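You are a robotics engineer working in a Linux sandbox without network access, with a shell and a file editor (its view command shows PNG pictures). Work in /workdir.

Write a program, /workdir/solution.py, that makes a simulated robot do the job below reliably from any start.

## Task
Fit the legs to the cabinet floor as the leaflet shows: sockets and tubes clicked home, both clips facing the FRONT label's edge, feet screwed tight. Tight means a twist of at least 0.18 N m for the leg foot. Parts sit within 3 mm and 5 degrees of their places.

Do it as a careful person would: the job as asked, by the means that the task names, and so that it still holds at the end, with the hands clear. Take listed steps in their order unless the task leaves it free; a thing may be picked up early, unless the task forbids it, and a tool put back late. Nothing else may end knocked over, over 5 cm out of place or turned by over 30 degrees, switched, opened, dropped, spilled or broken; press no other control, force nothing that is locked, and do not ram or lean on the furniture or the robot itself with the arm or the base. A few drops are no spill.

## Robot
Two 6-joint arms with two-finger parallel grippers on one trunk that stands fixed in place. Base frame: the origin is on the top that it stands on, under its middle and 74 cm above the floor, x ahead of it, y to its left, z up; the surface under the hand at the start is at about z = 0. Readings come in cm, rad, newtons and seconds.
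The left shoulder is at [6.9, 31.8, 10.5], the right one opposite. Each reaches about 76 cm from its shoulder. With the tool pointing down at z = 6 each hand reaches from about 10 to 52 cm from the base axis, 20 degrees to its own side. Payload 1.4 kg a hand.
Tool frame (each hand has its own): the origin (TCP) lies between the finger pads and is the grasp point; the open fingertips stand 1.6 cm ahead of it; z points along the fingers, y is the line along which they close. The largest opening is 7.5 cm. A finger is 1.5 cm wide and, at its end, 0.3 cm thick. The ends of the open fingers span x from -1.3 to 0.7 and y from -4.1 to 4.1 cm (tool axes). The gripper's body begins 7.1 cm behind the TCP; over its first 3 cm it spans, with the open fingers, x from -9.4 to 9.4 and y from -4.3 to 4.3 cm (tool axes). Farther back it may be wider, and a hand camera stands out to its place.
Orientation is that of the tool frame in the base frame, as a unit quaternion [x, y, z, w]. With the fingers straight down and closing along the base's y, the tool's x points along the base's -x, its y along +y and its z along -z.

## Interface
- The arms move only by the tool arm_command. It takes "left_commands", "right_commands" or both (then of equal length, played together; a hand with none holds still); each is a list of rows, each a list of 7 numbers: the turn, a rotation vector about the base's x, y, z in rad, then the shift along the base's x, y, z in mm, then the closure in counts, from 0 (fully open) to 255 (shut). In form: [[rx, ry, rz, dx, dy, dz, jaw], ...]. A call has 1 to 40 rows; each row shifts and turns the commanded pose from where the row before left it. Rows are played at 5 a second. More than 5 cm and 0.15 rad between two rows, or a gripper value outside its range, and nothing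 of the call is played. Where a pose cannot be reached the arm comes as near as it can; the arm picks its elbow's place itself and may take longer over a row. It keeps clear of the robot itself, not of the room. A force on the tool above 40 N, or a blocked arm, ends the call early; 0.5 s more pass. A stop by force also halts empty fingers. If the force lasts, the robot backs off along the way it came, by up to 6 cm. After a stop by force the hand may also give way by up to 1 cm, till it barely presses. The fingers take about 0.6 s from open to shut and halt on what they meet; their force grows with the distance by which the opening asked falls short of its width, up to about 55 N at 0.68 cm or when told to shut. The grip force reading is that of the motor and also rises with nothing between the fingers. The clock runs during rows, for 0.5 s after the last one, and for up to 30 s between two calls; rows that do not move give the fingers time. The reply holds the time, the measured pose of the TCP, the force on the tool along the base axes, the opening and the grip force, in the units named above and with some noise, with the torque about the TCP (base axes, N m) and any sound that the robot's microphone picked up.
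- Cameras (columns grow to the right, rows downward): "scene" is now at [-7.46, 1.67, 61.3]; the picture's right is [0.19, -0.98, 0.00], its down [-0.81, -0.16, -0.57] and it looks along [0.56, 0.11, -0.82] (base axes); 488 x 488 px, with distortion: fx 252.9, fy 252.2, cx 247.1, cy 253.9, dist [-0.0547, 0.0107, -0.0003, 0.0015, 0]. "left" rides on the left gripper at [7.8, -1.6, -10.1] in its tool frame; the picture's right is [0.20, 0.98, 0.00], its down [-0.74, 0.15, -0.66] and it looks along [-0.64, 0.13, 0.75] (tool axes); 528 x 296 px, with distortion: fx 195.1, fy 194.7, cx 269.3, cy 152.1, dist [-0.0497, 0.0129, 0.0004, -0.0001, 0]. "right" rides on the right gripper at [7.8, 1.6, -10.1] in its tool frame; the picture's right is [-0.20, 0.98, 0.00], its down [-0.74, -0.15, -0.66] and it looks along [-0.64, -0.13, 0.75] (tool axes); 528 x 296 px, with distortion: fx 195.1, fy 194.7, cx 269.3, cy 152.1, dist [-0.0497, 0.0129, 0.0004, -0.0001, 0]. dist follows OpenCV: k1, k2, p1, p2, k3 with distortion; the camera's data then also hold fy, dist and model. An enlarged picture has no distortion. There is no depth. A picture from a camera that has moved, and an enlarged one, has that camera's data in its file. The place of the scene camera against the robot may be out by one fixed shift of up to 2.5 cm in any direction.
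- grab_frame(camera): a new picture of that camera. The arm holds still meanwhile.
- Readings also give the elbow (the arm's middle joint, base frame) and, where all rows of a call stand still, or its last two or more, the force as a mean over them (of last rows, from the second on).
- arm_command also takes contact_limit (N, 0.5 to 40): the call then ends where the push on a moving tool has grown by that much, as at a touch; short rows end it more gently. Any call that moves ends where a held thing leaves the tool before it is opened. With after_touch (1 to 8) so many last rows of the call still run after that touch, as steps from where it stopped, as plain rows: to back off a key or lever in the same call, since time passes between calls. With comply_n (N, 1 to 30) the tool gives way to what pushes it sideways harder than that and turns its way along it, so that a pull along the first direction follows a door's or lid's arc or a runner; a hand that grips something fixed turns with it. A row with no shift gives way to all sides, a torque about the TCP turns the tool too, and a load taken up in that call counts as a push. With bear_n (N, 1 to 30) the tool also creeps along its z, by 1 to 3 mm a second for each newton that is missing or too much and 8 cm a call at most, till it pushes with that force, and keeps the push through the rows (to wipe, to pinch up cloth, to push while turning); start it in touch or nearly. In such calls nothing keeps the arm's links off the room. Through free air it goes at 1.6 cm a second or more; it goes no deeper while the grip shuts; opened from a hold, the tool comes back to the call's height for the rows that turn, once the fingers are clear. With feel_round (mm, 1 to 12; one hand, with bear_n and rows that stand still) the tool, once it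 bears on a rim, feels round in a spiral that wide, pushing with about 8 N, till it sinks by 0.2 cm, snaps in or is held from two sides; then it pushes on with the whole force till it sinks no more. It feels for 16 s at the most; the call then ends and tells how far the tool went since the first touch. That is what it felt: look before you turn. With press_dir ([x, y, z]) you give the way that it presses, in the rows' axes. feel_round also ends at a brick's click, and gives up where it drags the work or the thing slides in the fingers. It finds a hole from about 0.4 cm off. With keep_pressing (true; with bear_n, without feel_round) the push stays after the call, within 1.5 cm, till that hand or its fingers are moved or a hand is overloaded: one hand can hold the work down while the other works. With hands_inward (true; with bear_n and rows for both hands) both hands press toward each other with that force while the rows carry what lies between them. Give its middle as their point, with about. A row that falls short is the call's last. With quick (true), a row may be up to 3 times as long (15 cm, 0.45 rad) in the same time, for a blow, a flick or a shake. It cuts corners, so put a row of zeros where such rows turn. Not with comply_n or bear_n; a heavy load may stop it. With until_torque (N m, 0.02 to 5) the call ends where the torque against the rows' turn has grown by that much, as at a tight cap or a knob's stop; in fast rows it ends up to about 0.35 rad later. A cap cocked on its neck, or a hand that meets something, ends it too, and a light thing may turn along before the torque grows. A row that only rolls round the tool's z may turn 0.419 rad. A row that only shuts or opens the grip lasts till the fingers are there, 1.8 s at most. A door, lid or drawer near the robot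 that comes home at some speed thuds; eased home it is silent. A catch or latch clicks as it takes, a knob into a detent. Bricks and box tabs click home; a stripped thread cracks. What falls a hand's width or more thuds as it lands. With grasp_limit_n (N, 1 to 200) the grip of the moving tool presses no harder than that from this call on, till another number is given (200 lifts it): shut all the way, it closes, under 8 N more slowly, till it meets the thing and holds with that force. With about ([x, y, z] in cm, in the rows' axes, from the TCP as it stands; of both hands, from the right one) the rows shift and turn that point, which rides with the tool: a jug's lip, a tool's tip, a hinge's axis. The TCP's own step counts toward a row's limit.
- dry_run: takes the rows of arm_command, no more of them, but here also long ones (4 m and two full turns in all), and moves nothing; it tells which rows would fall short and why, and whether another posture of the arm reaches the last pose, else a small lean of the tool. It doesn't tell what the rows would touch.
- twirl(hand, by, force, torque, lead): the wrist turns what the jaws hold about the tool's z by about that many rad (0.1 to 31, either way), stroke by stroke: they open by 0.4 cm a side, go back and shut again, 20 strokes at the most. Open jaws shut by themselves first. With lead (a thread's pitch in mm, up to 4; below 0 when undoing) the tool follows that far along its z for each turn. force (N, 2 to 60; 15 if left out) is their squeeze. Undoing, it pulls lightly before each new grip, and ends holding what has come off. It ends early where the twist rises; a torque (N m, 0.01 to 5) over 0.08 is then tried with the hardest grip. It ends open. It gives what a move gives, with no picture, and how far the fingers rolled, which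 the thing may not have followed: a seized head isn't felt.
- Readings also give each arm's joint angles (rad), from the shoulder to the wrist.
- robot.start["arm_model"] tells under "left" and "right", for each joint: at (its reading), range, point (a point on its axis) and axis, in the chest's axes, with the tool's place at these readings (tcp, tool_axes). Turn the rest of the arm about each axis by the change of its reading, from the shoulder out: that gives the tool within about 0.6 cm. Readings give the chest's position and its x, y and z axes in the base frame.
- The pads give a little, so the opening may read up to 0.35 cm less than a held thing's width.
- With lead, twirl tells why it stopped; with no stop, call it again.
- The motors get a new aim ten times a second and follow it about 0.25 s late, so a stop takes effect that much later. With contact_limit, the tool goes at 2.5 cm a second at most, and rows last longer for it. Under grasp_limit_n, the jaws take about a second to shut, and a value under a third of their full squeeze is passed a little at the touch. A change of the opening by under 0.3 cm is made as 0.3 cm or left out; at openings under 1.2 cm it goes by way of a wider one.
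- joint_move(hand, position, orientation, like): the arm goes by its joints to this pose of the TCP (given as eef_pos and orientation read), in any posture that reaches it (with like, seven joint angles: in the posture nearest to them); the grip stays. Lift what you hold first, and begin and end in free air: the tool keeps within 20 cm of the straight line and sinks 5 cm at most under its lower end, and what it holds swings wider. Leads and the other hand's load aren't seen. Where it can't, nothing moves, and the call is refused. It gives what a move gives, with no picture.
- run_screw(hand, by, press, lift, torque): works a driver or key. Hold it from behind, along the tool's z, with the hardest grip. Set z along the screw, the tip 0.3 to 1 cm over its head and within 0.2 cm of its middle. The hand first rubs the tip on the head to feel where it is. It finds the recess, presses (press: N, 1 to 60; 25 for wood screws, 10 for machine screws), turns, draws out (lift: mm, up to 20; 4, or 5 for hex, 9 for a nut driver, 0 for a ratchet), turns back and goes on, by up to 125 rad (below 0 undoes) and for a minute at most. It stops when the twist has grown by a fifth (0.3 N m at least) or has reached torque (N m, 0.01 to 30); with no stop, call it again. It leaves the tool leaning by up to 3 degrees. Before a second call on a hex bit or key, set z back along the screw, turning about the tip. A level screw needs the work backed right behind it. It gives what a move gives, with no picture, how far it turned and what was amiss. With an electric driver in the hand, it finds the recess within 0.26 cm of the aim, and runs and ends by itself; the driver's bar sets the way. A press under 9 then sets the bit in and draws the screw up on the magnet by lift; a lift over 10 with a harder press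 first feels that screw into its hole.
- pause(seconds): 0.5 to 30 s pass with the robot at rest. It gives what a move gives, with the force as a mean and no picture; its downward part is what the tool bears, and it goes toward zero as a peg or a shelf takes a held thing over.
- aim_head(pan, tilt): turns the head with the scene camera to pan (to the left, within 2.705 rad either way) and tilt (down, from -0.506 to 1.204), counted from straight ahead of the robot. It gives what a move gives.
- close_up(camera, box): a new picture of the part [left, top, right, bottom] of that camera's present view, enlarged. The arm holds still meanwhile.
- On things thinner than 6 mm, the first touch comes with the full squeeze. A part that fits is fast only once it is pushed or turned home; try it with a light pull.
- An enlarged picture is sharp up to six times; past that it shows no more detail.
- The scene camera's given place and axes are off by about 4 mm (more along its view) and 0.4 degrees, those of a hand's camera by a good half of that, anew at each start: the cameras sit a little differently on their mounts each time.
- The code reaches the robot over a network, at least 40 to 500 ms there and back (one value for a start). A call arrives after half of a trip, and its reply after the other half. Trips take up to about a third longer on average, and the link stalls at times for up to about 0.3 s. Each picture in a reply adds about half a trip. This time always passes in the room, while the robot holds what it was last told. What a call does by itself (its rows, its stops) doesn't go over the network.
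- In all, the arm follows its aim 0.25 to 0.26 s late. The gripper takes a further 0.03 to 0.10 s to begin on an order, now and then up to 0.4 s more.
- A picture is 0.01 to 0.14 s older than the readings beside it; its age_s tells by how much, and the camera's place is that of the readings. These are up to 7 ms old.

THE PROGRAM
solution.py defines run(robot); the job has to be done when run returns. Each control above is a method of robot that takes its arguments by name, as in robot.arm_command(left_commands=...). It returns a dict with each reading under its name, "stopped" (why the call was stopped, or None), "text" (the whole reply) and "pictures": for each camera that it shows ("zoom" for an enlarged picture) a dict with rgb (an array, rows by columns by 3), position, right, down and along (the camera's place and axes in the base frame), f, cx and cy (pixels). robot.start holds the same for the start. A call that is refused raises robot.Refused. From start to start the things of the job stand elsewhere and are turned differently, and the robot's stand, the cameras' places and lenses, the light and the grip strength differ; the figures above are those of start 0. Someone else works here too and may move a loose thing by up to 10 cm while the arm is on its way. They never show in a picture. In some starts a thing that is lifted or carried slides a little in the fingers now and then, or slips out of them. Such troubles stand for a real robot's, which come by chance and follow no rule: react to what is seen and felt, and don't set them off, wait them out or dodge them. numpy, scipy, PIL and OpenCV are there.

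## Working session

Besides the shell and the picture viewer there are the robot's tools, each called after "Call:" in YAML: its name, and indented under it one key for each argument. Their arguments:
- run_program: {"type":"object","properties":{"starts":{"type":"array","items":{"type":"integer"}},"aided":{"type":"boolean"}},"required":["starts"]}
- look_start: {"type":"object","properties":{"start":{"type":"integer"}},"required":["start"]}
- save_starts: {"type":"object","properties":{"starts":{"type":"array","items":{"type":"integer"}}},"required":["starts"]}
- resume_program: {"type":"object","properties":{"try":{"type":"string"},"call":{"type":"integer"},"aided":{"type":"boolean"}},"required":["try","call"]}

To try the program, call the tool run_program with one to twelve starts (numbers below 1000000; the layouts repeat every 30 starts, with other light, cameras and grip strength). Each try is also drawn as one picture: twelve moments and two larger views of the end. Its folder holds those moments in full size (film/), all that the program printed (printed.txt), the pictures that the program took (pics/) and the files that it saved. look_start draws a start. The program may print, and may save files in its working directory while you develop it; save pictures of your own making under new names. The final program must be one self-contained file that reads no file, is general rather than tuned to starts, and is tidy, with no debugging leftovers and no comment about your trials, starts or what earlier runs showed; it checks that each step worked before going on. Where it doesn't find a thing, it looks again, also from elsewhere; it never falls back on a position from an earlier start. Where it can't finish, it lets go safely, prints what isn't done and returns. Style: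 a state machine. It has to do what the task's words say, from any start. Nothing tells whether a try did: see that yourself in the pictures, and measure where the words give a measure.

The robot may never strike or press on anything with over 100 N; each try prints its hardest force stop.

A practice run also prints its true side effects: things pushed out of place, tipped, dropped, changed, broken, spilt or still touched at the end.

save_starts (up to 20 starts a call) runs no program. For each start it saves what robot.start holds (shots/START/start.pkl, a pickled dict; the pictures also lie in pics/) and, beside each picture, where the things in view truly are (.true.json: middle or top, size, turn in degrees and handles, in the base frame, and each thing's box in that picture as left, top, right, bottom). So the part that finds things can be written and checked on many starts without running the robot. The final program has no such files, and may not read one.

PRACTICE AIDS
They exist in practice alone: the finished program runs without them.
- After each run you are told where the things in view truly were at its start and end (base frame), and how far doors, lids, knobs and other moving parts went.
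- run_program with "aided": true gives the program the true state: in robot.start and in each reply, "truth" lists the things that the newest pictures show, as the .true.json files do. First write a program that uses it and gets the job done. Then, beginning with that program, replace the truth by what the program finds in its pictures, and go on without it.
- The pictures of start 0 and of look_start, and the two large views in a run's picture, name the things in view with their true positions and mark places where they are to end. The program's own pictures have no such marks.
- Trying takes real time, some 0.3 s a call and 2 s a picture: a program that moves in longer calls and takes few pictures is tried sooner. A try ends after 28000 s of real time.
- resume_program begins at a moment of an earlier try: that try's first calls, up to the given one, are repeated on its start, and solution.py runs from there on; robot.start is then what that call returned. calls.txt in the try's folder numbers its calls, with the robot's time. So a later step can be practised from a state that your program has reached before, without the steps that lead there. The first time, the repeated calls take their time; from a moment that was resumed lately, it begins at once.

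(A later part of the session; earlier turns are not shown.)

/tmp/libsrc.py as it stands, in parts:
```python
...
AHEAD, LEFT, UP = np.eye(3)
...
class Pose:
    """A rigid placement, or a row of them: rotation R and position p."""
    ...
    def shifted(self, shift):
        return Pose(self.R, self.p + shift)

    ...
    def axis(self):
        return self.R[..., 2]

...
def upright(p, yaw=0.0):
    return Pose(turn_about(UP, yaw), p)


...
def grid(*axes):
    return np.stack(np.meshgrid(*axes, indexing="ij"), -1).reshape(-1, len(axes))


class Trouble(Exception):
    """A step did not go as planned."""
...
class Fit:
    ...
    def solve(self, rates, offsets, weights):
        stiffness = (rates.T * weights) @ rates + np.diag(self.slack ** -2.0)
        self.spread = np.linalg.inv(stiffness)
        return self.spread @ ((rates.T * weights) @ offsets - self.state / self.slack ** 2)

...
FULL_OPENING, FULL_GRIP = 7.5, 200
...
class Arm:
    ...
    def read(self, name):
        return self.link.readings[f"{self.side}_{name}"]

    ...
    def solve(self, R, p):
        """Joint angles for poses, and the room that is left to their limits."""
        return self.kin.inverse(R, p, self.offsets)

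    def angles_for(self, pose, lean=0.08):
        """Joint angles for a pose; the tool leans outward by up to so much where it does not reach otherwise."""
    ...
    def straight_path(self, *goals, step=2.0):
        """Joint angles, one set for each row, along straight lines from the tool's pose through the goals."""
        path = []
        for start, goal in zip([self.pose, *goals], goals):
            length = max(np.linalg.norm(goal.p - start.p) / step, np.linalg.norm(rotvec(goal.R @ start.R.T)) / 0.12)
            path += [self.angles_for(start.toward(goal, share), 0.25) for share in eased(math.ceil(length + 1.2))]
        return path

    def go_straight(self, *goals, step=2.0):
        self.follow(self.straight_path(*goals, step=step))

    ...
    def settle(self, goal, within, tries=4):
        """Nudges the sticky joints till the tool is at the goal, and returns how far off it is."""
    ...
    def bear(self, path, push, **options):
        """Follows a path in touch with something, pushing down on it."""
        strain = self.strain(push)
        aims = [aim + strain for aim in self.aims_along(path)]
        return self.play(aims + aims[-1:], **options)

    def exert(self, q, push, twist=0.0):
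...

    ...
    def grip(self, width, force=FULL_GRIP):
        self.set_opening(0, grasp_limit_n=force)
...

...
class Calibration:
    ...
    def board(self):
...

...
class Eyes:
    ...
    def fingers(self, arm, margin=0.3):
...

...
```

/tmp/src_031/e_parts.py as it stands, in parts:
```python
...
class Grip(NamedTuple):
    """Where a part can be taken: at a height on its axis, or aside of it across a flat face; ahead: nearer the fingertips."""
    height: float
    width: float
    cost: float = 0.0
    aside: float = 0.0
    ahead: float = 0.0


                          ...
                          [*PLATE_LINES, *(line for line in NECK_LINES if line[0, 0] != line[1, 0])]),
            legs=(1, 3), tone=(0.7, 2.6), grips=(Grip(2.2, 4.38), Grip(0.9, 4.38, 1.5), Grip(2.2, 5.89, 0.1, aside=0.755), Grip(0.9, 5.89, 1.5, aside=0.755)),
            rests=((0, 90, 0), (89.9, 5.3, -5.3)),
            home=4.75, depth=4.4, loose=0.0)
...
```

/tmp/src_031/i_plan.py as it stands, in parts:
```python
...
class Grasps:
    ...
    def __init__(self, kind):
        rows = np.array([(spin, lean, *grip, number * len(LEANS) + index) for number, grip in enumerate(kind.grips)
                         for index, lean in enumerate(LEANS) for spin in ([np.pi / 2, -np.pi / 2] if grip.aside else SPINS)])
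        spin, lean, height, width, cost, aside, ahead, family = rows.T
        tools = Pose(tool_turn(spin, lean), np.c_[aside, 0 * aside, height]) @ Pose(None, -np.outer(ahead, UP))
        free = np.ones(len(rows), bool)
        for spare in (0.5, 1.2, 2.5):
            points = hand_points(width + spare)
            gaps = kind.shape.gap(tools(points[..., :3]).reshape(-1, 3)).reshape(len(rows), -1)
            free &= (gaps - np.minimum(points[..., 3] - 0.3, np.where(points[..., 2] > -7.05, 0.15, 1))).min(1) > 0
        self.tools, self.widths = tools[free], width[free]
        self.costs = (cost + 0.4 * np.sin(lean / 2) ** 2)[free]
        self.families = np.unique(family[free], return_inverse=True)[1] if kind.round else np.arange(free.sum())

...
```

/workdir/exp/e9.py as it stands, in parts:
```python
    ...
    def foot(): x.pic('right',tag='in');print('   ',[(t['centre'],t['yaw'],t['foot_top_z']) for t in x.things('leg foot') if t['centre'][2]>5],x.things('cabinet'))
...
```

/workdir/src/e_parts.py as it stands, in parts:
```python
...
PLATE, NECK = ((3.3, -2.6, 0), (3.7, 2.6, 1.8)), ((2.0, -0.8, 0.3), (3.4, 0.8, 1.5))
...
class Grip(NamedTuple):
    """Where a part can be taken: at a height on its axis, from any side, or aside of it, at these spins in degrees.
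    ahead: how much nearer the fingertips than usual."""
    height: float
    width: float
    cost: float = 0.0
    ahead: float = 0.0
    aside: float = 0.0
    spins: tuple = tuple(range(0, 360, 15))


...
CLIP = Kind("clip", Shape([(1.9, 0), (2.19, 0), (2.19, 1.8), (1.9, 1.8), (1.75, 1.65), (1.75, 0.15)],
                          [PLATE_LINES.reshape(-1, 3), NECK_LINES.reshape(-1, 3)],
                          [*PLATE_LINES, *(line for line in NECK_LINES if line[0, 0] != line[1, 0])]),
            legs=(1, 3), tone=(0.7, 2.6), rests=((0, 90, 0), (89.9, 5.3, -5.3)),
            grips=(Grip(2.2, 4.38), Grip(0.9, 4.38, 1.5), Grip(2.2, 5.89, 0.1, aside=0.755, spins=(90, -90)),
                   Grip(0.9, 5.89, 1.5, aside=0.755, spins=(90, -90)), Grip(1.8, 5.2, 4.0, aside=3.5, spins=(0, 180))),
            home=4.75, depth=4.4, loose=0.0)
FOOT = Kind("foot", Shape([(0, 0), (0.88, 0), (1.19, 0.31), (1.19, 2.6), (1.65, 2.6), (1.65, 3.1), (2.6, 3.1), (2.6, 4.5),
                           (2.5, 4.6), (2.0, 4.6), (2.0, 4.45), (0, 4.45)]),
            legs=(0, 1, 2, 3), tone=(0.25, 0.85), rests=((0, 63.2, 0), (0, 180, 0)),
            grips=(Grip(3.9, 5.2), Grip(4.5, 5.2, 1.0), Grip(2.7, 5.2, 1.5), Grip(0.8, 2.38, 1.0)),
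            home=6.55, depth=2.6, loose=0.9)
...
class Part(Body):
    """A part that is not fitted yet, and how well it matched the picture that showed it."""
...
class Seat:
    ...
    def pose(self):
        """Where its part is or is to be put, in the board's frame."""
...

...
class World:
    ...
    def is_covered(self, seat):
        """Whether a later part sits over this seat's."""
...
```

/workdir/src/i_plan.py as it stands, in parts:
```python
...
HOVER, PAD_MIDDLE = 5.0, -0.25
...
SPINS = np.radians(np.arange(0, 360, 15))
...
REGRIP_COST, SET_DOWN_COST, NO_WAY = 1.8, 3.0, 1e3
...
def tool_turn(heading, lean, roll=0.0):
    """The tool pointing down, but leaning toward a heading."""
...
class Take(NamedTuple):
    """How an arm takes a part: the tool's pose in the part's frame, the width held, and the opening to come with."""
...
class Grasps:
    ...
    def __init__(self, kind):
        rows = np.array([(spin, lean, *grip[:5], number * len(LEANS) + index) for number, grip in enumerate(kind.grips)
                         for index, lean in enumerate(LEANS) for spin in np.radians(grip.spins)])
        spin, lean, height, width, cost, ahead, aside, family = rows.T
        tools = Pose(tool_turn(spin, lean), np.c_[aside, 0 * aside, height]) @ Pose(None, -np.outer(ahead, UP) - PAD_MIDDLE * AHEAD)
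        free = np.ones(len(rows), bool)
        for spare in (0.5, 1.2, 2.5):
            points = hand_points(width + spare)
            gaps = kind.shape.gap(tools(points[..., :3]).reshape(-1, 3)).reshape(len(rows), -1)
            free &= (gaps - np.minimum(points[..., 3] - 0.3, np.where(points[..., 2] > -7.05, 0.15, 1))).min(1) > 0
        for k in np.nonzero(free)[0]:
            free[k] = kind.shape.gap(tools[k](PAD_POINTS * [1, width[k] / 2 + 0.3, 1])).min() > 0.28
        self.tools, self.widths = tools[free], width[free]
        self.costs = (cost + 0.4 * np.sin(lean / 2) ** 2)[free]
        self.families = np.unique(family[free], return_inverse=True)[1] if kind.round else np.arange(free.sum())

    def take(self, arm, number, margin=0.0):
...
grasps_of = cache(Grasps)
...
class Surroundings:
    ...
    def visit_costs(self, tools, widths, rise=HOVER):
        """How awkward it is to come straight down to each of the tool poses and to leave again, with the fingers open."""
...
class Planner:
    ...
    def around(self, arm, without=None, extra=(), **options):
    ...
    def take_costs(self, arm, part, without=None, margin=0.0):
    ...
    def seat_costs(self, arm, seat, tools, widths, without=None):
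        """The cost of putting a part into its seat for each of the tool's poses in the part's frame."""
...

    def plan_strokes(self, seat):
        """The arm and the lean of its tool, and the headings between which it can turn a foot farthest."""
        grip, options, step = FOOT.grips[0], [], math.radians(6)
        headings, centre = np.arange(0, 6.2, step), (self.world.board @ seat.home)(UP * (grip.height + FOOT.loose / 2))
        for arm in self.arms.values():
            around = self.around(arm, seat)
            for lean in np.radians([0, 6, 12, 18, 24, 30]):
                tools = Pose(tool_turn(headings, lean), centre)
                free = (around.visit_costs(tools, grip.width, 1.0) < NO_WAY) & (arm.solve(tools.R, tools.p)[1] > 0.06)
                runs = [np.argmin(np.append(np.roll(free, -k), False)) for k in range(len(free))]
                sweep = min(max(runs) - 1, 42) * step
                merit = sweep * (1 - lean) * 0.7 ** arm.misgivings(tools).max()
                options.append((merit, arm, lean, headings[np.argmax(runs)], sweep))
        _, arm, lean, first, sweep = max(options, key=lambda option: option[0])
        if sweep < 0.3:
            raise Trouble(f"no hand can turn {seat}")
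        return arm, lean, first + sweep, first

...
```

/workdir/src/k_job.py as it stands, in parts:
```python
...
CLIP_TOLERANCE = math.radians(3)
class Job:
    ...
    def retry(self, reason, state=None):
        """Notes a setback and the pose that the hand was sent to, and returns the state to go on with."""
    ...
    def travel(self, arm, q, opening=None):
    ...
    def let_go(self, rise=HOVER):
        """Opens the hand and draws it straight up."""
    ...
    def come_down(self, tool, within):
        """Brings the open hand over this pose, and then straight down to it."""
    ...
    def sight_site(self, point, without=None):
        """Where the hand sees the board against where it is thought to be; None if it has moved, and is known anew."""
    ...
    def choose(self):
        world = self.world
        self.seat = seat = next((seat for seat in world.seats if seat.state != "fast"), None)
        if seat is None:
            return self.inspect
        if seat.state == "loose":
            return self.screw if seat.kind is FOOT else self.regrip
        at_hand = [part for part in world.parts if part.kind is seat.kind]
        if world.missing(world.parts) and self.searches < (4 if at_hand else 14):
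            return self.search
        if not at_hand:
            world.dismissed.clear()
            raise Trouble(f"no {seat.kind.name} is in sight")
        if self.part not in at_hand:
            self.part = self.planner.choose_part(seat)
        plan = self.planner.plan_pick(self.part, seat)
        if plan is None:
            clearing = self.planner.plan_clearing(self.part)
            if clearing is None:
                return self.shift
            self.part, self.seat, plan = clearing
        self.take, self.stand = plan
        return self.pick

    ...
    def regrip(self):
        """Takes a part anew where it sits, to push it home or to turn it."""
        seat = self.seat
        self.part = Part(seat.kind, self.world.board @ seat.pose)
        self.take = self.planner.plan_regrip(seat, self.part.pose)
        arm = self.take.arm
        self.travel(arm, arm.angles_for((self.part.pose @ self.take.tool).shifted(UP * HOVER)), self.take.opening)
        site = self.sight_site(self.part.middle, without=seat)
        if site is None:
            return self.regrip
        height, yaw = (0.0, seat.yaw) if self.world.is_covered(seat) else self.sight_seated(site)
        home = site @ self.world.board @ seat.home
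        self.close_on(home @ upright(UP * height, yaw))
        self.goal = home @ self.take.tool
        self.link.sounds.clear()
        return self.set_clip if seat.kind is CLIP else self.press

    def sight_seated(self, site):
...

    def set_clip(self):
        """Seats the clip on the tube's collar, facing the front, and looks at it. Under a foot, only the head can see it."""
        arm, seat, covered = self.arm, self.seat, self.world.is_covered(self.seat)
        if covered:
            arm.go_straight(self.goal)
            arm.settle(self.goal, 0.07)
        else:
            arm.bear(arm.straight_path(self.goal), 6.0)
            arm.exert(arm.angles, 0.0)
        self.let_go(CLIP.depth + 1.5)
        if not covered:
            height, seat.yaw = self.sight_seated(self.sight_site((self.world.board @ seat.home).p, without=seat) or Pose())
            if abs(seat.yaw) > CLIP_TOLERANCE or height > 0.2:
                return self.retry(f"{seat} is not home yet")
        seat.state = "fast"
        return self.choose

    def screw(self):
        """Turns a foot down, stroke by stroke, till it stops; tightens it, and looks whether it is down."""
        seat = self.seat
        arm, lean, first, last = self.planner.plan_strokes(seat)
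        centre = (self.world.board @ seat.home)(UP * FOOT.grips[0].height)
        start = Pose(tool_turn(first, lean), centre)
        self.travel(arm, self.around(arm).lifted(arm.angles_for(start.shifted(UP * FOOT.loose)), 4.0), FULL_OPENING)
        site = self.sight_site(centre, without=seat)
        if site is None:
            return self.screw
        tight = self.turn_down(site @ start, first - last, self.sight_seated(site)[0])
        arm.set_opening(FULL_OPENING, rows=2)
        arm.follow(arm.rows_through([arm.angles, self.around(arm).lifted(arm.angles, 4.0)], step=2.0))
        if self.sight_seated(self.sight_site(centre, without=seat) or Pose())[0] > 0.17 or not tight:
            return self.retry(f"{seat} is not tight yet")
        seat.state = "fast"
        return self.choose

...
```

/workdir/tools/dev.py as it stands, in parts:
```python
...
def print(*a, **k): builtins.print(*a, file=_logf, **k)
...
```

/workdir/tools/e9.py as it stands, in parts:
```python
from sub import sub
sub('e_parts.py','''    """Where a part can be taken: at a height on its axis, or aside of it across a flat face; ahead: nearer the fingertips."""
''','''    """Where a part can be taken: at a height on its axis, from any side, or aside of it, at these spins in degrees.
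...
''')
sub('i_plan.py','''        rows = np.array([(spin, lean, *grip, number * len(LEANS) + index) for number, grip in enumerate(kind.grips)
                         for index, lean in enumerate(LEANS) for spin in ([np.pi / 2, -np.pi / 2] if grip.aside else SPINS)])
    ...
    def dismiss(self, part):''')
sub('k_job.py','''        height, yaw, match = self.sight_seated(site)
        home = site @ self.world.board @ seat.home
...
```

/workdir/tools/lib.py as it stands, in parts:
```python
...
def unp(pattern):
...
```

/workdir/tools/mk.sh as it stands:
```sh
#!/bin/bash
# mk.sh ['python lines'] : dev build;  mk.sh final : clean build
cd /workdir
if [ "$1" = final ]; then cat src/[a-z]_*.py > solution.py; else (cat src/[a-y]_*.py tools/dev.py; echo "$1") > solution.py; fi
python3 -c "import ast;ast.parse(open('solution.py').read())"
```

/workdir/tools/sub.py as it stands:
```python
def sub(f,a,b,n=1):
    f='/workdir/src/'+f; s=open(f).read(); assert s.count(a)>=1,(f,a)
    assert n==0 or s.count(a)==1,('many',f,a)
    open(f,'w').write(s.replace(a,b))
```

Call:
resume_program:
  try: "047_start45"
  call: 667
  aided: true

```text
start 45: the program ran to its end; ended at 1903 s after 416 calls; force stops 0; side effects: none; picture: runs/048_start45/film.png
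truly, at the start (base frame, cm): cabinet floor middle [32.0, -19.0, 1.1], turned -90.0 degrees; toe kick clip middle [41.9, 10.6, 0.9], turned -68.0 degrees; toe kick clip middle [47.1, 24.6, 0.9], turned -163.0 degrees; leg socket middle [21.7, 11.1, 1.9], turned -113.0 degrees; leg tube middle [24.0, -46.9, 2.1], turned -33.0 degrees; leg foot middle [52.6, -57.4, 2.3], turned 96.0 degrees; leg socket middle [24.3, 21.8, 1.9], turned -89.0 degrees; leg tube middle [33.0, -45.6, 4.4], turned -95.0 degrees; leg foot middle [27.4, -71.5, 2.3], turned -151.0 degrees; leg socket middle [31.9, 10.9, 1.9], turned -105.0 degrees; leg tube middle [39.4, -45.6, 4.4], turned -89.0 degrees; leg foot middle [10.1, -44.4, 2.3], turned 19.0 degrees; leg socket middle [34.3, 20.2, 1.9], turned -76.0 degrees; leg tube middle [47.8, -49.8, 4.4], turned -101.0 degrees; foot holder middle [34.5, -58.5, 1.1], turned -90.0 degrees; leg leaflet middle [60.2, -23.8, 13.3], turned -90.0 degrees
truly, at the end (base frame, cm): cabinet floor middle [31.9, -19.0, 1.1], turned -90.0 degrees; toe kick clip middle [23.7, -33.5, 7.7], turned -85.0 degrees; toe kick clip middle [23.6, -4.5, 7.7], turned -90.0 degrees; leg socket middle [39.9, -33.5, 3.0], turned 167.0 degrees; leg tube middle [24.4, -33.5, 6.8], turned 172.0 degrees; leg foot middle [39.9, -4.5, 10.9], turned 169.0 degrees; leg socket middle [39.9, -4.5, 3.0], turned 15.0 degrees; leg tube middle [39.9, -33.5, 6.8], turned 18.0 degrees; leg foot middle [24.4, -4.5, 10.9], turned -34.0 degrees; leg socket middle [24.4, -33.5, 3.0], turned 149.0 degrees; leg tube middle [24.4, -4.5, 6.8], turned -1.0 degrees; leg foot middle [39.9, -33.5, 10.9], turned 3.0 degrees; leg socket middle [24.4, -4.5, 3.0], turned -122.0 degrees; leg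 tube middle [39.9, -4.5, 6.8], turned -89.0 degrees; leg foot middle [24.4, -33.5, 10.9], turned 19.0 degrees
t=1902 setbacks 25 fast 13
```

```bash
cd /workdir && head -30 runs/048_start45/log.txt | cut -c1-200
```

```text
[667] t=1227 INSPECT 
     seated m0.76 n388 [-0.4  0.  -0.4  0.  -0.2  0. ] (3) f001
     seated m0.76 n394 [ 0.2  0.2 -0.3 -0.  -0.1 -0.4] (5) f002
     seated m0.76 n392 [-0.5 -0.  -0.8  0.  -0.2  0. ] (3) f003
     seated m0.72 n389 [-0.1  0.1  0.   0.1  0.2  0. ] (3) f004
     seated m0.78 n413 [-0.4 -0.3  0.2  0.1  0.   4.5] (5) f005
Setback: the front right clip has not stayed home
[675] t=1232 REGRIP the front right clip
Setback: no hand can get at the front right clip
[675] t=1232 RECOVER 
      truth [('floor', 31.9, -19.0, 1.1, 0), ('clip', 23.7, -33.5, 7.7, 0), ('clip', 23.6, -4.5, 7.7, 0), ('socket', 39.9, -33.5, 3.0, 0), ('tube', 24.4, -33.5, 6.8, 0), ('foot', 39.9, -4.5, 10.9, 0),
[677] t=1243 SURVEY 
[703] t=1265 TAKE_STOCK 
     board [ 31.42 -19.76   2.  ] -0.021 leaflet [ 50.24 -24.97  -0.  ] holder [ 33.29 -59.01   2.2 ]
      [] cpu 15.2
[703] t=1265 REGRIP the front right clip
Setback: no hand can get at the front right clip
[703] t=1265 RECOVER 
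      truth [('floor', 31.9, -19.0, 1.1, 0), ('clip', 23.7, -33.5, 7.7, 0), ('clip', 23.6, -4.5, 7.7, 0), ('socket', 39.9, -33.5, 3.0, 0), ('tube', 24.4, -33.5, 6.8, 0), ('foot', 39.9, -4.5, 10.9, 0),
[703] t=1265 SURVEY 
[722] t=1294 TAKE_STOCK 
     board [ 31.42 -19.76   2.  ] -0.022 leaflet [ 50.25 -24.96  -0.  ] holder [ 33.3  -59.02   2.2 ]
      [] cpu 16.3
[722] t=1294 REGRIP the front right clip
Setback: no hand can get at the front right clip
[722] t=1294 RECOVER 
      truth [('floor', 31.9, -19.0, 1.1, 0), ('clip', 23.7, -33.5, 7.7, 0), ('clip', 23.6, -4.5, 7.7, 0), ('socket', 39.9, -33.5, 3.0, 0), ('tube', 24.4, -33.5, 6.8, 0), ('foot', 39.9, -4.5, 10.9, 0),
[722] t=1294 SURVEY 
[741] t=1325 TAKE_STOCK 
     board [ 31.43 -19.75   2.  ] -0.022 leaflet [ 50.25 -24.96  -0.  ] holder [ 33.29 -59.01   2.2 ]
```

```bash
cd /workdir/tools && cat > t38.py <<'E'
from lib import *
name,job=unp('048_start45/s0675.pkl')
seat=job.world.seats[9]; print(seat,seat.state,seat.yaw)
g=grasps_of(CLIP); k=np.nonzero(np.abs(g.widths-5.2)<.01)[0]; print(len(g.widths),k)
pl=job.planner; pose=job.world.board@seat.pose
for arm in job.arms.values():
    t=pl.take_costs(arm,Part(CLIP,pose),seat); s=pl.seat_costs(arm,seat,g.tools,g.widths,seat)
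    T=pose@g.tools
    for i in k: print(arm.side,i,T[i].axis.round(2),T[i].R[:,0].round(2),T[i].p.round(1),t[i].round(1),s[i].round(1),arm.solve(T.R[i:i+1],T.p[i:i+1])[1])
E
python3 t38.py
```

```text
the front right clip loose 0.07809829397931002
558 [498 499 500 501 502 503 504 505 506 507 508 509 510 511 512 513 514 515 516 517 518 519 520 521 522 523 524 525 526 527 528 529 530 531 532 533 534 535 536 537 538 539
 540 541 542 543 544 545 546 547 548 549 550 551 552 553 554 555 556 557]
left 498 [0.26 0.01 0.97] [-0.96 -0.05  0.26] [ 19.9 -34.3   8.6] 1004.4 1000.0 [-0.629]
left 499 [-0.26 -0.01  0.97] [0.96 0.05 0.26] [ 20.3 -34.3   8.6] 1004.4 1000.0 [-0.71]
left 500 [0.5  0.03 0.87] [-0.86 -0.05  0.5 ] [ 19.9 -34.3   8.7] 1004.4 1000.0 [-0.614]
left 501 [-0.5  -0.03  0.87] [0.86 0.05 0.5 ] [ 20.3 -34.3   8.7] 1004.4 1000.0 [-0.779]
left 502 [0.71 0.04 0.71] [-0.71 -0.04  0.71] [ 19.9 -34.3   8.7] 1004.3 1000.0 [-0.615]
left 503 [-0.71 -0.04  0.71] [0.71 0.04 0.71] [ 20.3 -34.3   8.7] 1004.3 1000.0 [-0.889]
left 504 [0.86 0.05 0.5 ] [-0.5  -0.03  0.87] [ 20.  -34.3   8.8] 1004.3 1000.0 [-0.648]
left 505 [-0.86 -0.05  0.5 ] [0.5  0.03 0.87] [ 20.2 -34.3   8.8] 1004.3 1000.0 [-1.075]
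left 506 [0.96 0.05 0.26] [-0.26 -0.01  0.97] [ 20.  -34.3   8.8] 1004.3 1000.0 [-0.791]
left 507 [-0.96 -0.05  0.26] [0.26 0.01 0.97] [ 20.2 -34.3   8.8] 1004.3 1000.0 [-1.408]
left 508 [ 1.    0.06 -0.  ] [ 0. -0.  1.] [ 20.1 -34.3   8.8] 1004.2 1000.0 [-1.318]
left 509 [-1.   -0.06  0.  ] [ 0. -0.  1.] [ 20.1 -34.3   8.8] 1004.2 1000.0 [-1.926]
left 510 [ 0.96  0.05 -0.26] [0.26 0.01 0.97] [ 20.2 -34.3   8.8] 1004.1 1000.0 [-0.277]
left 511 [-0.96 -0.05 -0.26] [-0.26 -0.01  0.97] [ 20.  -34.3   8.8] 1004.1 1000.0 [-0.837]
left 512 [ 0.86  0.05 -0.5 ] [0.5  0.03 0.87] [ 20.2 -34.3   8.8] 1004.1 1000.0 [-0.15]
left 513 [-0.86 -0.05 -0.5 ] [-0.5  -0.03  0.87] [ 20.  -34.3   8.8] 1004.1 1000.0 [-0.541]
left 514 [ 0.79  0.04 -0.62] [0.61 0.03 0.79] [ 20.3 -34.3   8.7] 1004.1 1000.0 [-0.15]
left 515 [-0.79 -0.04 -0.62] [-0.61 -0.03  0.79] [ 20.  -34.3   8.7] 1004.1 1000.0 [-0.441]
left 516 [ 0.69  0.04 -0.72] [0.72 0.04 0.69] [ 20.3 -34.3   8.7] 1004.1 1000.0 [-0.15]
left 517 [-0.69 -0.04 -0.72] [-0.72 -0.04  0.69] [ 19.9 -34.3   8.7] 1004.1 1000.0 [-0.366]
left 518 [ 0.59  0.03 -0.81] [0.81 0.05 0.59] [ 20.3 -34.3   8.7] 1004.0 1000.0 [-0.15]
left 519 [-0.59 -0.03 -0.81] [-0.81 -0.05  0.59] [ 19.9 -34.3   8.7] 1004.0 1000.0 [-0.307]
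left 520 [ 0.47  0.03 -0.88] [0.88 0.05 0.47] [ 20.3 -34.3   8.7] 1004.0 1000.0 [-0.15]
left 521 [-0.47 -0.03 -0.88] [-0.88 -0.05  0.47] [ 19.9 -34.3   8.7] 1004.0 1000.0 [-0.262]
left 522 [ 0.34  0.02 -0.94] [0.94 0.05 0.34] [ 20.3 -34.3   8.6] 1004.0 1000.0 [-0.15]
left 523 [-0.34 -0.02 -0.94] [-0.94 -0.05  0.34] [ 19.9 -34.3   8.6] 1004.0 1000.0 [-0.225]
left 524 [ 0.17  0.01 -0.98] [0.98 0.06 0.17] [ 20.4 -34.3   8.6] 1004.0 1000.0 [-0.15]
left 525 [-0.17 -0.01 -0.98] [-0.98 -0.06  0.17] [ 19.9 -34.3   8.6] 1004.0 1000.0 [-0.19]
left 526 [-0.  0. -1.] [ 1.    0.06 -0.  ] [ 20.4 -34.3   8.6] 1004.0 1000.0 [-0.169]
left 527 [-0.  0. -1.] [-1.   -0.06  0.  ] [ 19.9 -34.3   8.6] 1004.0 1000.0 [-0.162]
left 528 [-0.17 -0.01 -0.98] [ 0.98  0.06 -0.17] [ 20.4 -34.3   8.5] 1004.0 1000.0 [-0.197]
left 529 [ 0.17  0.01 -0.98] [-0.98 -0.06 -0.17] [ 19.9 -34.3   8.5] 1004.0 1000.0 [-0.15]
left 530 [-0.34 -0.02 -0.94] [ 0.94  0.05 -0.34] [ 20.3 -34.3   8.5] 1004.0 1000.0 [-0.235]
left 531 [ 0.34  0.02 -0.94] [-0.94 -0.05 -0.34] [ 19.9 -34.3   8.5] 1004.0 1000.0 [-0.15]
left 532 [-0.47 -0.03 -0.88] [ 0.88  0.05 -0.47] [ 20.3 -34.3   8.4] 1004.0 1000.0 [-0.274]
left 533 [ 0.47  0.03 -0.88] [-0.88 -0.05 -0.47] [ 19.9 -34.3   8.4] 1004.0 1000.0 [-0.15]
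left 534 [-0.59 -0.03 -0.81] [ 0.81  0.05 -0.59] [ 20.3 -34.3   8.4] 1004.0 1000.0 [-0.323]
left 535 [ 0.59  0.03 -0.81] [-0.81 -0.05 -0.59] [ 19.9 -34.3   8.4] 1004.0 1000.0 [-0.15]
left 536 [-0.69 -0.04 -0.72] [ 0.72  0.04 -0.69] [ 20.3 -34.3   8.4] 1004.1 1000.0 [-0.386]
left 537 [ 0.69  0.04 -0.72] [-0.72 -0.04 -0.69] [ 19.9 -34.3   8.4] 1004.1 1000.0 [-0.15]
left 538 [-0.79 -0.04 -0.62] [ 0.61  0.03 -0.79] [ 20.3 -34.3   8.4] 1004.1 1000.0 [-0.469]
left 539 [ 0.79  0.04 -0.62] [-0.61 -0.03 -0.79] [ 20.  -34.3   8.4] 1004.1 1000.0 [-0.15]
left 540 [-0.86 -0.05 -0.5 ] [ 0.5   0.03 -0.87] [ 20.2 -34.3   8.3] 1004.1 1000.0 [-0.581]
left 541 [ 0.86  0.05 -0.5 ] [-0.5  -0.03 -0.87] [ 20.  -34.3   8.3] 1004.1 1000.0 [-0.15]
left 542 [-0.96 -0.05 -0.26] [ 0.26  0.01 -0.97] [ 20.2 -34.3   8.3] 1004.1 1000.0 [-0.915]
left 543 [ 0.96  0.05 -0.26] [-0.26 -0.01 -0.97] [ 20.  -34.3   8.3] 1004.1 1000.0 [-0.292]
left 544 [-1.   -0.06  0.  ] [-0.  0. -1.] [ 20.1 -34.3   8.3] 1004.2 1000.0 [-1.817]
left 545 [ 1.    0.06 -0.  ] [-0.  0. -1.] [ 20.1 -34.3   8.3] 1004.2 1000.0 [-1.435]
left 546 [-0.96 -0.05  0.26] [-0.26 -0.01 -0.97] [ 20.  -34.3   8.3] 1004.3 1000.0 [-1.331]
left 547 [0.96 0.05 0.26] [ 0.26  0.01 -0.97] [ 20.2 -34.3   8.3] 1004.3 1000.0 [-0.778]
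left 548 [-0.86 -0.05  0.5 ] [-0.5  -0.03 -0.87] [ 20.  -34.3   8.3] 1004.3 1000.0 [-1.036]
left 549 [0.86 0.05 0.5 ] [ 0.5   0.03 -0.87] [ 20.2 -34.3   8.3] 1004.3 1000.0 [-0.647]
left 550 [-0.71 -0.04  0.71] [-0.71 -0.04 -0.71] [ 19.9 -34.3   8.4] 1004.3 1000.0 [-0.869]
left 551 [0.71 0.04 0.71] [ 0.71  0.04 -0.71] [ 20.3 -34.3   8.4] 1004.3 1000.0 [-0.618]
left 552 [-0.5  -0.03  0.87] [-0.86 -0.05 -0.5 ] [ 19.9 -34.3   8.4] 1004.4 1000.0 [-0.767]
left 553 [0.5  0.03 0.87] [ 0.86  0.05 -0.5 ] [ 20.3 -34.3   8.4] 1004.4 1000.0 [-0.619]
left 554 [-0.26 -0.01  0.97] [-0.96 -0.05 -0.26] [ 19.9 -34.3   8.5] 1004.4 1000.0 [-0.701]
left 555 [0.26 0.01 0.97] [ 0.96  0.05 -0.26] [ 20.3 -34.3   8.5] 1004.4 1000.0 [-0.635]
left 556 [ 0. -0.  1.] [-1.   -0.06  0.  ] [ 19.9 -34.3   8.6] 1004.4 1000.0 [-0.657]
left 557 [ 0. -0.  1.] [ 1.    0.06 -0.  ] [ 20.4 -34.3   8.6] 1004.4 1000.0 [-0.665]
right 498 [0.26 0.01 0.97] [-0.96 -0.05  0.26] [ 19.9 -34.3   8.6] 1004.4 1000.0 [-2.272]
right 499 [-0.26 -0.01  0.97] [0.96 0.05 0.26] [ 20.3 -34.3   8.6] 1004.4 1000.0 [-2.591]
right 500 [0.5  0.03 0.87] [-0.86 -0.05  0.5 ] [ 19.9 -34.3   8.7] 1004.4 1000.0 [-2.304]
right 501 [-0.5  -0.03  0.87] [0.86 0.05 0.5 ] [ 20.3 -34.3   8.7] 1004.4 1000.0 [-2.609]
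right 502 [0.71 0.04 0.71] [-0.71 -0.04  0.71] [ 19.9 -34.3   8.7] 1004.3 1000.0 [-2.39]
right 503 [-0.71 -0.04  0.71] [0.71 0.04 0.71] [ 20.3 -34.3   8.7] 1004.3 1000.0 [-2.644]
right 504 [0.86 0.05 0.5 ] [-0.5  -0.03  0.87] [ 20.  -34.3   8.8] 1004.3 1000.0 [-2.634]
right 505 [-0.86 -0.05  0.5 ] [0.5  0.03 0.87] [ 20.2 -34.3   8.8] 1004.3 1000.0 [-2.695]
right 506 [0.96 0.05 0.26] [-0.26 -0.01  0.97] [ 20.  -34.3   8.8] 1004.3 1000.0 [-3.388]
right 507 [-0.96 -0.05  0.26] [0.26 0.01 0.97] [ 20.2 -34.3   8.8] 1004.3 1000.0 [-2.762]
right 508 [ 1.    0.06 -0.  ] [ 0. -0.  1.] [ 20.1 -34.3   8.8] 1004.2 1000.0 [-0.221]
right 509 [-1.   -0.06  0.  ] [ 0. -0.  1.] [ 20.1 -34.3   8.8] 1004.2 1000.0 [-2.846]
right 510 [ 0.96  0.05 -0.26] [0.26 0.01 0.97] [ 20.2 -34.3   8.8] 1004.1 1000.0 [-0.195]
right 511 [-0.96 -0.05 -0.26] [-0.26 -0.01  0.97] [ 20.  -34.3   8.8] 1004.1 1000.0 [-0.3]
right 512 [ 0.86  0.05 -0.5 ] [0.5  0.03 0.87] [ 20.2 -34.3   8.8] 1004.1 1000.0 [-0.228]
right 513 [-0.86 -0.05 -0.5 ] [-0.5  -0.03  0.87] [ 20.  -34.3   8.8] 1004.1 1000.0 [-0.188]
right 514 [ 0.79  0.04 -0.62] [0.61 0.03 0.79] [ 20.3 -34.3   8.7] 1004.1 1000.0 [-0.261]
right 515 [-0.79 -0.04 -0.62] [-0.61 -0.03  0.79] [ 20.  -34.3   8.7] 1004.1 1000.0 [-0.124]
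right 516 [ 0.69  0.04 -0.72] [0.72 0.04 0.69] [ 20.3 -34.3   8.7] 1004.1 1000.0 [-0.287]
right 517 [-0.69 -0.04 -0.72] [-0.72 -0.04  0.69] [ 19.9 -34.3   8.7] 1004.1 1000.0 [-0.057]
right 518 [ 0.59  0.03 -0.81] [0.81 0.05 0.59] [ 20.3 -34.3   8.7] 1004.0 1000.0 [-0.287]
right 519 [-0.59 -0.03 -0.81] [-0.81 -0.05  0.59] [ 19.9 -34.3   8.7] 1004.0 1000.0 [0.012]
right 520 [ 0.47  0.03 -0.88] [0.88 0.05 0.47] [ 20.3 -34.3   8.7] 1004.0 1000.0 [-0.239]
right 521 [-0.47 -0.03 -0.88] [-0.88 -0.05  0.47] [ 19.9 -34.3   8.7] 1004.0 1000.0 [0.082]
right 522 [ 0.34  0.02 -0.94] [0.94 0.05 0.34] [ 20.3 -34.3   8.6] 1004.0 1000.0 [-0.239]
right 523 [-0.34 -0.02 -0.94] [-0.94 -0.05  0.34] [ 19.9 -34.3   8.6] 1004.0 1000.0 [0.152]
right 524 [ 0.17  0.01 -0.98] [0.98 0.06 0.17] [ 20.4 -34.3   8.6] 1004.0 1000.0 [-0.453]
right 525 [-0.17 -0.01 -0.98] [-0.98 -0.06  0.17] [ 19.9 -34.3   8.6] 4.9 1000.0 [0.239]
right 526 [-0.  0. -1.] [ 1.    0.06 -0.  ] [ 20.4 -34.3   8.6] 1004.0 1000.0 [-0.599]
right 527 [-0.  0. -1.] [-1.   -0.06  0.  ] [ 19.9 -34.3   8.6] 4.8 1001.0 [0.323]
right 528 [-0.17 -0.01 -0.98] [ 0.98  0.06 -0.17] [ 20.4 -34.3   8.5] 1004.0 1000.0 [-0.705]
right 529 [ 0.17  0.01 -0.98] [-0.98 -0.06 -0.17] [ 19.9 -34.3   8.5] 1004.0 1000.0 [0.402]
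right 530 [-0.34 -0.02 -0.94] [ 0.94  0.05 -0.34] [ 20.3 -34.3   8.5] 1004.0 1000.0 [-0.786]
right 531 [ 0.34  0.02 -0.94] [-0.94 -0.05 -0.34] [ 19.9 -34.3   8.5] 1004.0 1000.0 [0.471]
right 532 [-0.47 -0.03 -0.88] [ 0.88  0.05 -0.47] [ 20.3 -34.3   8.4] 1004.0 1000.0 [-0.838]
right 533 [ 0.47  0.03 -0.88] [-0.88 -0.05 -0.47] [ 19.9 -34.3   8.4] 1004.0 1000.0 [0.295]
right 534 [-0.59 -0.03 -0.81] [ 0.81  0.05 -0.59] [ 20.3 -34.3   8.4] 1004.0 1000.0 [-0.882]
right 535 [ 0.59  0.03 -0.81] [-0.81 -0.05 -0.59] [ 19.9 -34.3   8.4] 1004.0 1000.0 [0.1]
right 536 [-0.69 -0.04 -0.72] [ 0.72  0.04 -0.69] [ 20.3 -34.3   8.4] 1004.1 1000.0 [-0.92]
right 537 [ 0.69  0.04 -0.72] [-0.72 -0.04 -0.69] [ 19.9 -34.3   8.4] 1004.1 1000.0 [-0.068]
right 538 [-0.79 -0.04 -0.62] [ 0.61  0.03 -0.79] [ 20.3 -34.3   8.4] 1004.1 1000.0 [-0.955]
right 539 [ 0.79  0.04 -0.62] [-0.61 -0.03 -0.79] [ 20.  -34.3   8.4] 1004.1 1000.0 [-0.195]
right 540 [-0.86 -0.05 -0.5 ] [ 0.5   0.03 -0.87] [ 20.2 -34.3   8.3] 1004.1 1000.0 [-0.985]
right 541 [ 0.86  0.05 -0.5 ] [-0.5  -0.03 -0.87] [ 20.  -34.3   8.3] 1004.1 1000.0 [-0.27]
right 542 [-0.96 -0.05 -0.26] [ 0.26  0.01 -0.97] [ 20.2 -34.3   8.3] 1004.1 1000.0 [-1.037]
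right 543 [ 0.96  0.05 -0.26] [-0.26 -0.01 -0.97] [ 20.  -34.3   8.3] 1004.1 1000.0 [-0.279]
right 544 [-1.   -0.06  0.  ] [-0.  0. -1.] [ 20.1 -34.3   8.3] 1004.2 1000.0 [-2.631]
right 545 [ 1.    0.06 -0.  ] [-0.  0. -1.] [ 20.1 -34.3   8.3] 1004.2 1000.0 [-1.098]
right 546 [-0.96 -0.05  0.26] [-0.26 -0.01 -0.97] [ 20.  -34.3   8.3] 1004.3 1000.0 [-2.529]
right 547 [0.96 0.05 0.26] [ 0.26  0.01 -0.97] [ 20.2 -34.3   8.3] 1004.3 1000.0 [-3.329]
right 548 [-0.86 -0.05  0.5 ] [-0.5  -0.03 -0.87] [ 20.  -34.3   8.3] 1004.3 1000.0 [-2.442]
right 549 [0.86 0.05 0.5 ] [ 0.5   0.03 -0.87] [ 20.2 -34.3   8.3] 1004.3 1000.0 [-3.315]
right 550 [-0.71 -0.04  0.71] [-0.71 -0.04 -0.71] [ 19.9 -34.3   8.4] 1004.3 1000.0 [-2.373]
right 551 [0.71 0.04 0.71] [ 0.71  0.04 -0.71] [ 20.3 -34.3   8.4] 1004.3 1000.0 [-3.068]
right 552 [-0.5  -0.03  0.87] [-0.86 -0.05 -0.5 ] [ 19.9 -34.3   8.4] 1004.4 1000.0 [-2.32]
right 553 [0.5  0.03 0.87] [ 0.86  0.05 -0.5 ] [ 20.3 -34.3   8.4] 1004.4 1000.0 [-2.775]
right 554 [-0.26 -0.01  0.97] [-0.96 -0.05 -0.26] [ 19.9 -34.3   8.5] 1004.4 1000.0 [-2.285]
right 555 [0.26 0.01 0.97] [ 0.96  0.05 -0.26] [ 20.3 -34.3   8.5] 1004.4 1000.0 [-2.635]
right 556 [ 0. -0.  1.] [-1.   -0.06  0.  ] [ 19.9 -34.3   8.6] 1004.4 1000.0 [-2.268]
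right 557 [ 0. -0.  1.] [ 1.    0.06 -0.  ] [ 20.4 -34.3   8.6] 1004.4 1000.0 [-2.594]
```

```bash
cd /workdir && cat > tools/e10.py <<'E'
from sub import sub
sub('e_parts.py','''grips=(Grip(2.2, 4.38), Grip(0.9, 4.38, 1.5), Grip(2.2, 5.89, 0.1, aside=0.755, spins=(90, -90)),
                   Grip(0.9, 5.89, 1.5, aside=0.755, spins=(90, -90)), Grip(1.8, 5.2, 4.0, aside=3.5, spins=(0, 180))),
''','''grips=(Grip(2.2, 4.38), Grip(0.9, 4.38, 1.5), Grip(2.2, 5.89, 0.1, aside=0.755), Grip(0.9, 5.89, 1.5, aside=0.755)),
''')
sub('e_parts.py','''    """Where a part can be taken: at a height on its axis, from any side, or aside of it, at these spins in degrees.
    ahead: how much nearer the fingertips than usual."""
''','''    """Where a part can be taken: at a height on its axis, or aside of it across a flat face; ahead: nearer the fingertips."""
''')
sub('e_parts.py','''    ahead: float = 0.0
    aside: float = 0.0
    spins: tuple = tuple(range(0, 360, 15))
''','''    aside: float = 0.0
    ahead: float = 0.0
''')
sub('i_plan.py','''        rows = np.array([(spin, lean, *grip[:5], number * len(LEANS) + index) for number, grip in enumerate(kind.grips)
                         for index, lean in enumerate(LEANS) for spin in np.radians(grip.spins)])
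        spin, lean, height, width, cost, ahead, aside, family = rows.T
''','''        rows = np.array([(spin, lean, *grip, number * len(LEANS) + index) for number, grip in enumerate(kind.grips)
                         for index, lean in enumerate(LEANS) for spin in ([np.pi / 2, -np.pi / 2] if grip.aside else SPINS)])
        spin, lean, height, width, cost, aside, ahead, family = rows.T
''')
sub('i_plan.py','''    def plan_strokes(self, seat):''','''    def plan_squaring(self, seat):
        """How to take a clip that sits under a foot: by the ends of its plate, which is just as wide as the foot."""
        (near, right, _), (far, left, top) = PLATE
        tools = Pose(tool_turn(*grid([0, np.pi], LEANS).T), [(near + far) / 2, 0, top]) @ Pose(None, -PAD_MIDDLE * AHEAD)
        costs = {arm: self.around(arm, seat).visit_costs(self.world.board @ seat.pose @ tools, left - right)
                 for arm in self.arms.values()}
        arm = min(costs, key=lambda arm: costs[arm].min())
        if costs[arm].min() >= NO_WAY:
            raise Trouble(f"no hand can get at {seat}")
        return Take(arm, tools[np.argmin(costs[arm])], left - right, FULL_OPENING)

    def plan_strokes(self, seat):''')
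sub('k_job.py','''        height, yaw = (0.0, seat.yaw) if self.world.is_covered(seat) else self.sight_seated(site)
''','''        height, yaw = self.sight_seated(site)
''')
sub('k_job.py','''            return self.screw if seat.kind is FOOT else self.regrip
''','''            return self.screw if seat.kind is FOOT else self.square_clip if world.is_covered(seat) else self.regrip
''')
s=open('/workdir/src/k_job.py').read()
a=s.index('    def set_clip(self):'); b=s.index('    def screw(self):')
s=s[:a]+'''    def set_clip(self):
        """Seats the clip on the tube's collar, facing the front, and looks at it."""
        arm, seat = self.arm, self.seat
        arm.bear(arm.straight_path(self.goal), 6.0)
        arm.exert(arm.angles, 0.0)
        self.let_go(CLIP.depth + 1.5)
        height, seat.yaw = self.sight_seated(self.sight_site((self.world.board @ seat.home).p, without=seat) or Pose())
        if abs(seat.yaw) > CLIP_TOLERANCE or height > 0.2:
            return self.retry(f"{seat} is not home yet")
        seat.state = "fast"
        return self.choose

    def square_clip(self):
        """Turns a clip that has crept round under its foot to the front again. The inspection checks it."""
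        seat, board = self.seat, self.world.board
        self.take = self.planner.plan_squaring(seat)
        arm, turned, square = self.take.arm, board @ seat.pose @ self.take.tool, board @ seat.home @ self.take.tool
        self.travel(arm, arm.angles_for(turned.shifted(UP * HOVER)), self.take.opening)
        site = self.sight_site((board @ seat.home).p, without=seat)
        if site is None:
            return self.square_clip
        self.come_down(site @ turned, 0.3)
        arm.go_straight(site @ square)
        arm.settle(site @ square, 0.1)
        arm.grip(self.take.width, 12)
        self.let_go()
        seat.state = "fast"
        return self.choose

'''+s[b:]
open('/workdir/src/k_job.py','w').write(s)
E
cd tools && python3 e10.py && cd .. && tools/mk.sh "RESUME='047_start45/s0667.pkl'
MOST_SETBACKS=6"
```

```text
(no output)
```

Call:
resume_program:
  try: "047_start45"
  call: 667
  aided: true

```text
start 45: the program ran to its end; ended at 1325 s after 62 calls; force stops 0; side effects: none; picture: runs/049_start45/film.png
truly, at the start (base frame, cm): cabinet floor middle [32.0, -19.0, 1.1], turned -90.0 degrees; toe kick clip middle [41.9, 10.6, 0.9], turned -68.0 degrees; toe kick clip middle [47.1, 24.6, 0.9], turned -163.0 degrees; leg socket middle [21.7, 11.1, 1.9], turned -113.0 degrees; leg tube middle [24.0, -46.9, 2.1], turned -33.0 degrees; leg foot middle [52.6, -57.4, 2.3], turned 96.0 degrees; leg socket middle [24.3, 21.8, 1.9], turned -89.0 degrees; leg tube middle [33.0, -45.6, 4.4], turned -95.0 degrees; leg foot middle [27.4, -71.5, 2.3], turned -151.0 degrees; leg socket middle [31.9, 10.9, 1.9], turned -105.0 degrees; leg tube middle [39.4, -45.6, 4.4], turned -89.0 degrees; leg foot middle [10.1, -44.4,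 2.3], turned 19.0 degrees; leg socket middle [34.3, 20.2, 1.9], turned -76.0 degrees; leg tube middle [47.8, -49.8, 4.4], turned -101.0 degrees; foot holder middle [34.5, -58.5, 1.1], turned -90.0 degrees; leg leaflet middle [60.2, -23.8, 13.3], turned -90.0 degrees
truly, at the end (base frame, cm): cabinet floor middle [31.9, -19.0, 1.1], turned -90.0 degrees; toe kick clip middle [23.7, -33.5, 7.7], turned -88.0 degrees; toe kick clip middle [23.6, -4.5, 7.7], turned -90.0 degrees; leg socket middle [39.9, -33.5, 3.0], turned 167.0 degrees; leg tube middle [24.4, -33.5, 6.8], turned 172.0 degrees; leg foot middle [39.9, -4.5, 10.9], turned 169.0 degrees; leg socket middle [39.9, -4.5, 3.0], turned 15.0 degrees; leg tube middle [39.9, -33.5, 6.8], turned 18.0 degrees; leg foot middle [24.4, -4.5, 10.9], turned -34.0 degrees; leg socket middle [24.4, -33.5, 3.0], turned 149.0 degrees; leg tube middle [24.4, -4.5, 6.8], turned -1.0 degrees; leg foot middle [39.9, -33.5, 10.9], turned 3.0 degrees; leg socket middle [24.4, -4.5, 3.0], turned -122.0 degrees; leg tube middle [39.9, -4.5, 6.8], turned -89.0 degrees; leg foot middle [24.4, -33.5, 10.9], turned 19.0 degrees; foot holder middle [34.5, -58.5, 1.1], turned -90.0 degrees
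t=1319 setbacks 5 fast 14
```

```bash
cd /workdir && head -40 runs/049_start45/log.txt | cut -c1-160
```

```text
[667] t=1227 INSPECT 
     seated m0.76 n388 [-0.4  0.  -0.4  0.1 -0.2  0. ] (3) f001
     seated m0.75 n394 [ 0.2  0.2 -0.3 -0.  -0.  -0.3] (5) f002
     seated m0.76 n392 [-0.5 -0.  -0.8  0.1 -0.2  0. ] (3) f003
     seated m0.71 n389 [-0.1  0.1  0.   0.1  0.2  0. ] (3) f004
     seated m0.77 n412 [-0.4 -0.3  0.2  0.1 -0.   4.5] (5) f005
Setback: the front right clip has not stayed home
     site m0.73 n1268 [-1.5  1.3  0.1 -0.3  0.6  0.1] (1) f006 o0.88/249
     settle [-0.1 -0.5  2.1 -0.   0.3 -0.1]
     settle [ 0.3 -0.3 -0.1 -0.1  0.  -0. ]
     settle [-0.4 -0.6  0.2  0.1  0.  -0. ]
     grip F[3.9, -1.0, 0.9] M[-0.08, 0.06, 0.06] w5.15
[684] t=1256 INSPECT 
     seated m0.76 n385 [-0.4  0.  -0.4  0.1 -0.2  0. ] (3) f007
     seated m0.75 n394 [ 0.2  0.2 -0.3 -0.  -0.  -0.3] (5) f008
     seated m0.76 n392 [-0.5 -0.  -0.8  0.1 -0.2  0. ] (3) f009
     seated m0.71 n388 [-0.2  0.1  0.   0.1  0.2  0. ] (3) f010
     seated m0.78 n412 [-0.4 -0.4  0.   0.1  0.   3. ] (5) f011
Setback: the front right clip has not stayed home
     site m0.71 n1237 [-3.6  1.   0.7 -0.3  0.8  0.1] (1) f012 o0.90/216
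     settle [-0.3  0.3  1.1 -0.1 -0.3 -0.2]
     settle [ 0.6 -0.5 -1.9 -0.1  0.3  0.2]
     settle [ 0.7 -0.6 -0.1  0.1 -0.5 -0. ]
     grip F[-3.0, 1.0, 0.5] M[-0.06, -0.03, -0.04] w5.15
[704] t=1286 INSPECT 
     seated m0.77 n385 [-0.4  0.  -0.4  0.1 -0.2  0. ] (3) f013
     seated m0.75 n394 [ 0.2  0.2 -0.4 -0.  -0.1 -0.3] (5) f014
     seated m0.75 n392 [-0.5 -0.  -0.8  0.1 -0.3  0. ] (3) f015
     seated m0.71 n389 [-0.2  0.1 -0.   0.1  0.2  0. ] (3) f016
     seated m0.76 n414 [-0.4 -0.4 -0.   0.2  0.   4.3] (5) f017
Setback: the front right clip has not stayed home
     site m0.72 n1295 [-1.   1.6  0.2 -0.3  0.5  0.3] (1) f018 o0.88/250
     settle [ 0.9  1.   1.6 -0.   0.2  0. ]
     settle [-0.1  0.3  0.1 -0.   0.2 -0. ]
     settle [ 0.2  0.  -0.1  0.1  0.   0.2]
     grip F[2.3, -0.1, 2.5] M[-0.06, -0.01, 0.05] w5.11
[721] t=1314 INSPECT 
     seated m0.76 n385 [-0.4  0.  -0.4  0.1 -0.2  0. ] (3) f019
     seated m0.75 n394 [ 0.2  0.2 -0.4 -0.  -0.1 -0.3] (5) f020
     seated m0.75 n392 [-0.5 -0.  -0.8  0.1 -0.3  0. ] (3) f021
```

```bash
cd /workdir && cat > tools/e11.py <<'E'
from sub import sub
sub('k_job.py','''        """Turns a clip that has crept round under its foot to the front again. The inspection checks it."""
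        seat, board = self.seat, self.world.board
        self.take = self.planner.plan_squaring(seat)
        arm, turned, square = self.take.arm, board @ seat.pose @ self.take.tool, board @ seat.home @ self.take.tool
''','''        """Turns a clip that has crept round under its foot to the front again; the inspection checks it.
        The hand aims a little past square, since the plate has play between the fingers."""
        seat, board = self.seat, self.world.board
        self.take = self.planner.plan_squaring(seat)
        arm, turned = self.take.arm, board @ seat.pose @ self.take.tool
        square = board @ seat.home @ upright(None, -np.sign(seat.yaw) * 0.04) @ self.take.tool
''')
E
cd tools && python3 e11.py && cd .. && tools/mk.sh "RESUME='047_start45/s0667.pkl'
MOST_SETBACKS=6"
```

```text
(no output)
```

Call:
resume_program:
  try: "047_start45"
  call: 667
  aided: true

```text
start 45: the program ran to its end; ended at 1268 s after 26 calls; force stops 0; side effects: none; picture: runs/050_start45/film.png
truly, at the start (base frame, cm): cabinet floor middle [32.0, -19.0, 1.1], turned -90.0 degrees; toe kick clip middle [41.9, 10.6, 0.9], turned -68.0 degrees; toe kick clip middle [47.1, 24.6, 0.9], turned -163.0 degrees; leg socket middle [21.7, 11.1, 1.9], turned -113.0 degrees; leg tube middle [24.0, -46.9, 2.1], turned -33.0 degrees; leg foot middle [52.6, -57.4, 2.3], turned 96.0 degrees; leg socket middle [24.3, 21.8, 1.9], turned -89.0 degrees; leg tube middle [33.0, -45.6, 4.4], turned -95.0 degrees; leg foot middle [27.4, -71.5, 2.3], turned -151.0 degrees; leg socket middle [31.9, 10.9, 1.9], turned -105.0 degrees; leg tube middle [39.4, -45.6, 4.4], turned -89.0 degrees; leg foot middle [10.1, -44.4, 2.3], turned 19.0 degrees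; leg socket middle [34.3, 20.2, 1.9], turned -76.0 degrees; leg tube middle [47.8, -49.8, 4.4], turned -101.0 degrees; foot holder middle [34.5, -58.5, 1.1], turned -90.0 degrees; leg leaflet middle [60.2, -23.8, 13.3], turned -90.0 degrees
truly, at the end (base frame, cm): cabinet floor middle [31.9, -19.0, 1.1], turned -90.0 degrees; toe kick clip middle [23.7, -33.4, 7.7], turned -90.0 degrees; toe kick clip middle [23.6, -4.5, 7.7], turned -90.0 degrees; leg socket middle [39.9, -33.5, 3.0], turned 167.0 degrees; leg tube middle [24.4, -33.5, 6.8], turned 172.0 degrees; leg foot middle [39.9, -4.5, 10.9], turned 169.0 degrees; leg socket middle [39.9, -4.5, 3.0], turned 15.0 degrees; leg tube middle [39.9, -33.5, 6.8], turned 18.0 degrees; leg foot middle [24.4, -4.5, 10.9], turned -34.0 degrees; leg socket middle [24.4, -33.5, 3.0], turned 149.0 degrees; leg tube middle [24.4, -4.5, 6.8], turned -1.0 degrees; leg foot middle [39.9, -33.5, 10.9], turned 3.0 degrees; leg socket middle [24.4, -4.5, 3.0], turned -122.0 degrees; leg tube middle [39.9, -4.5, 6.8], turned -89.0 degrees; leg foot middle [24.4, -33.5, 10.9], turned 19.0 degrees; foot holder middle [34.5, -58.5, 1.1], turned -90.0 degrees
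t=1262 setbacks 3 fast 14
```

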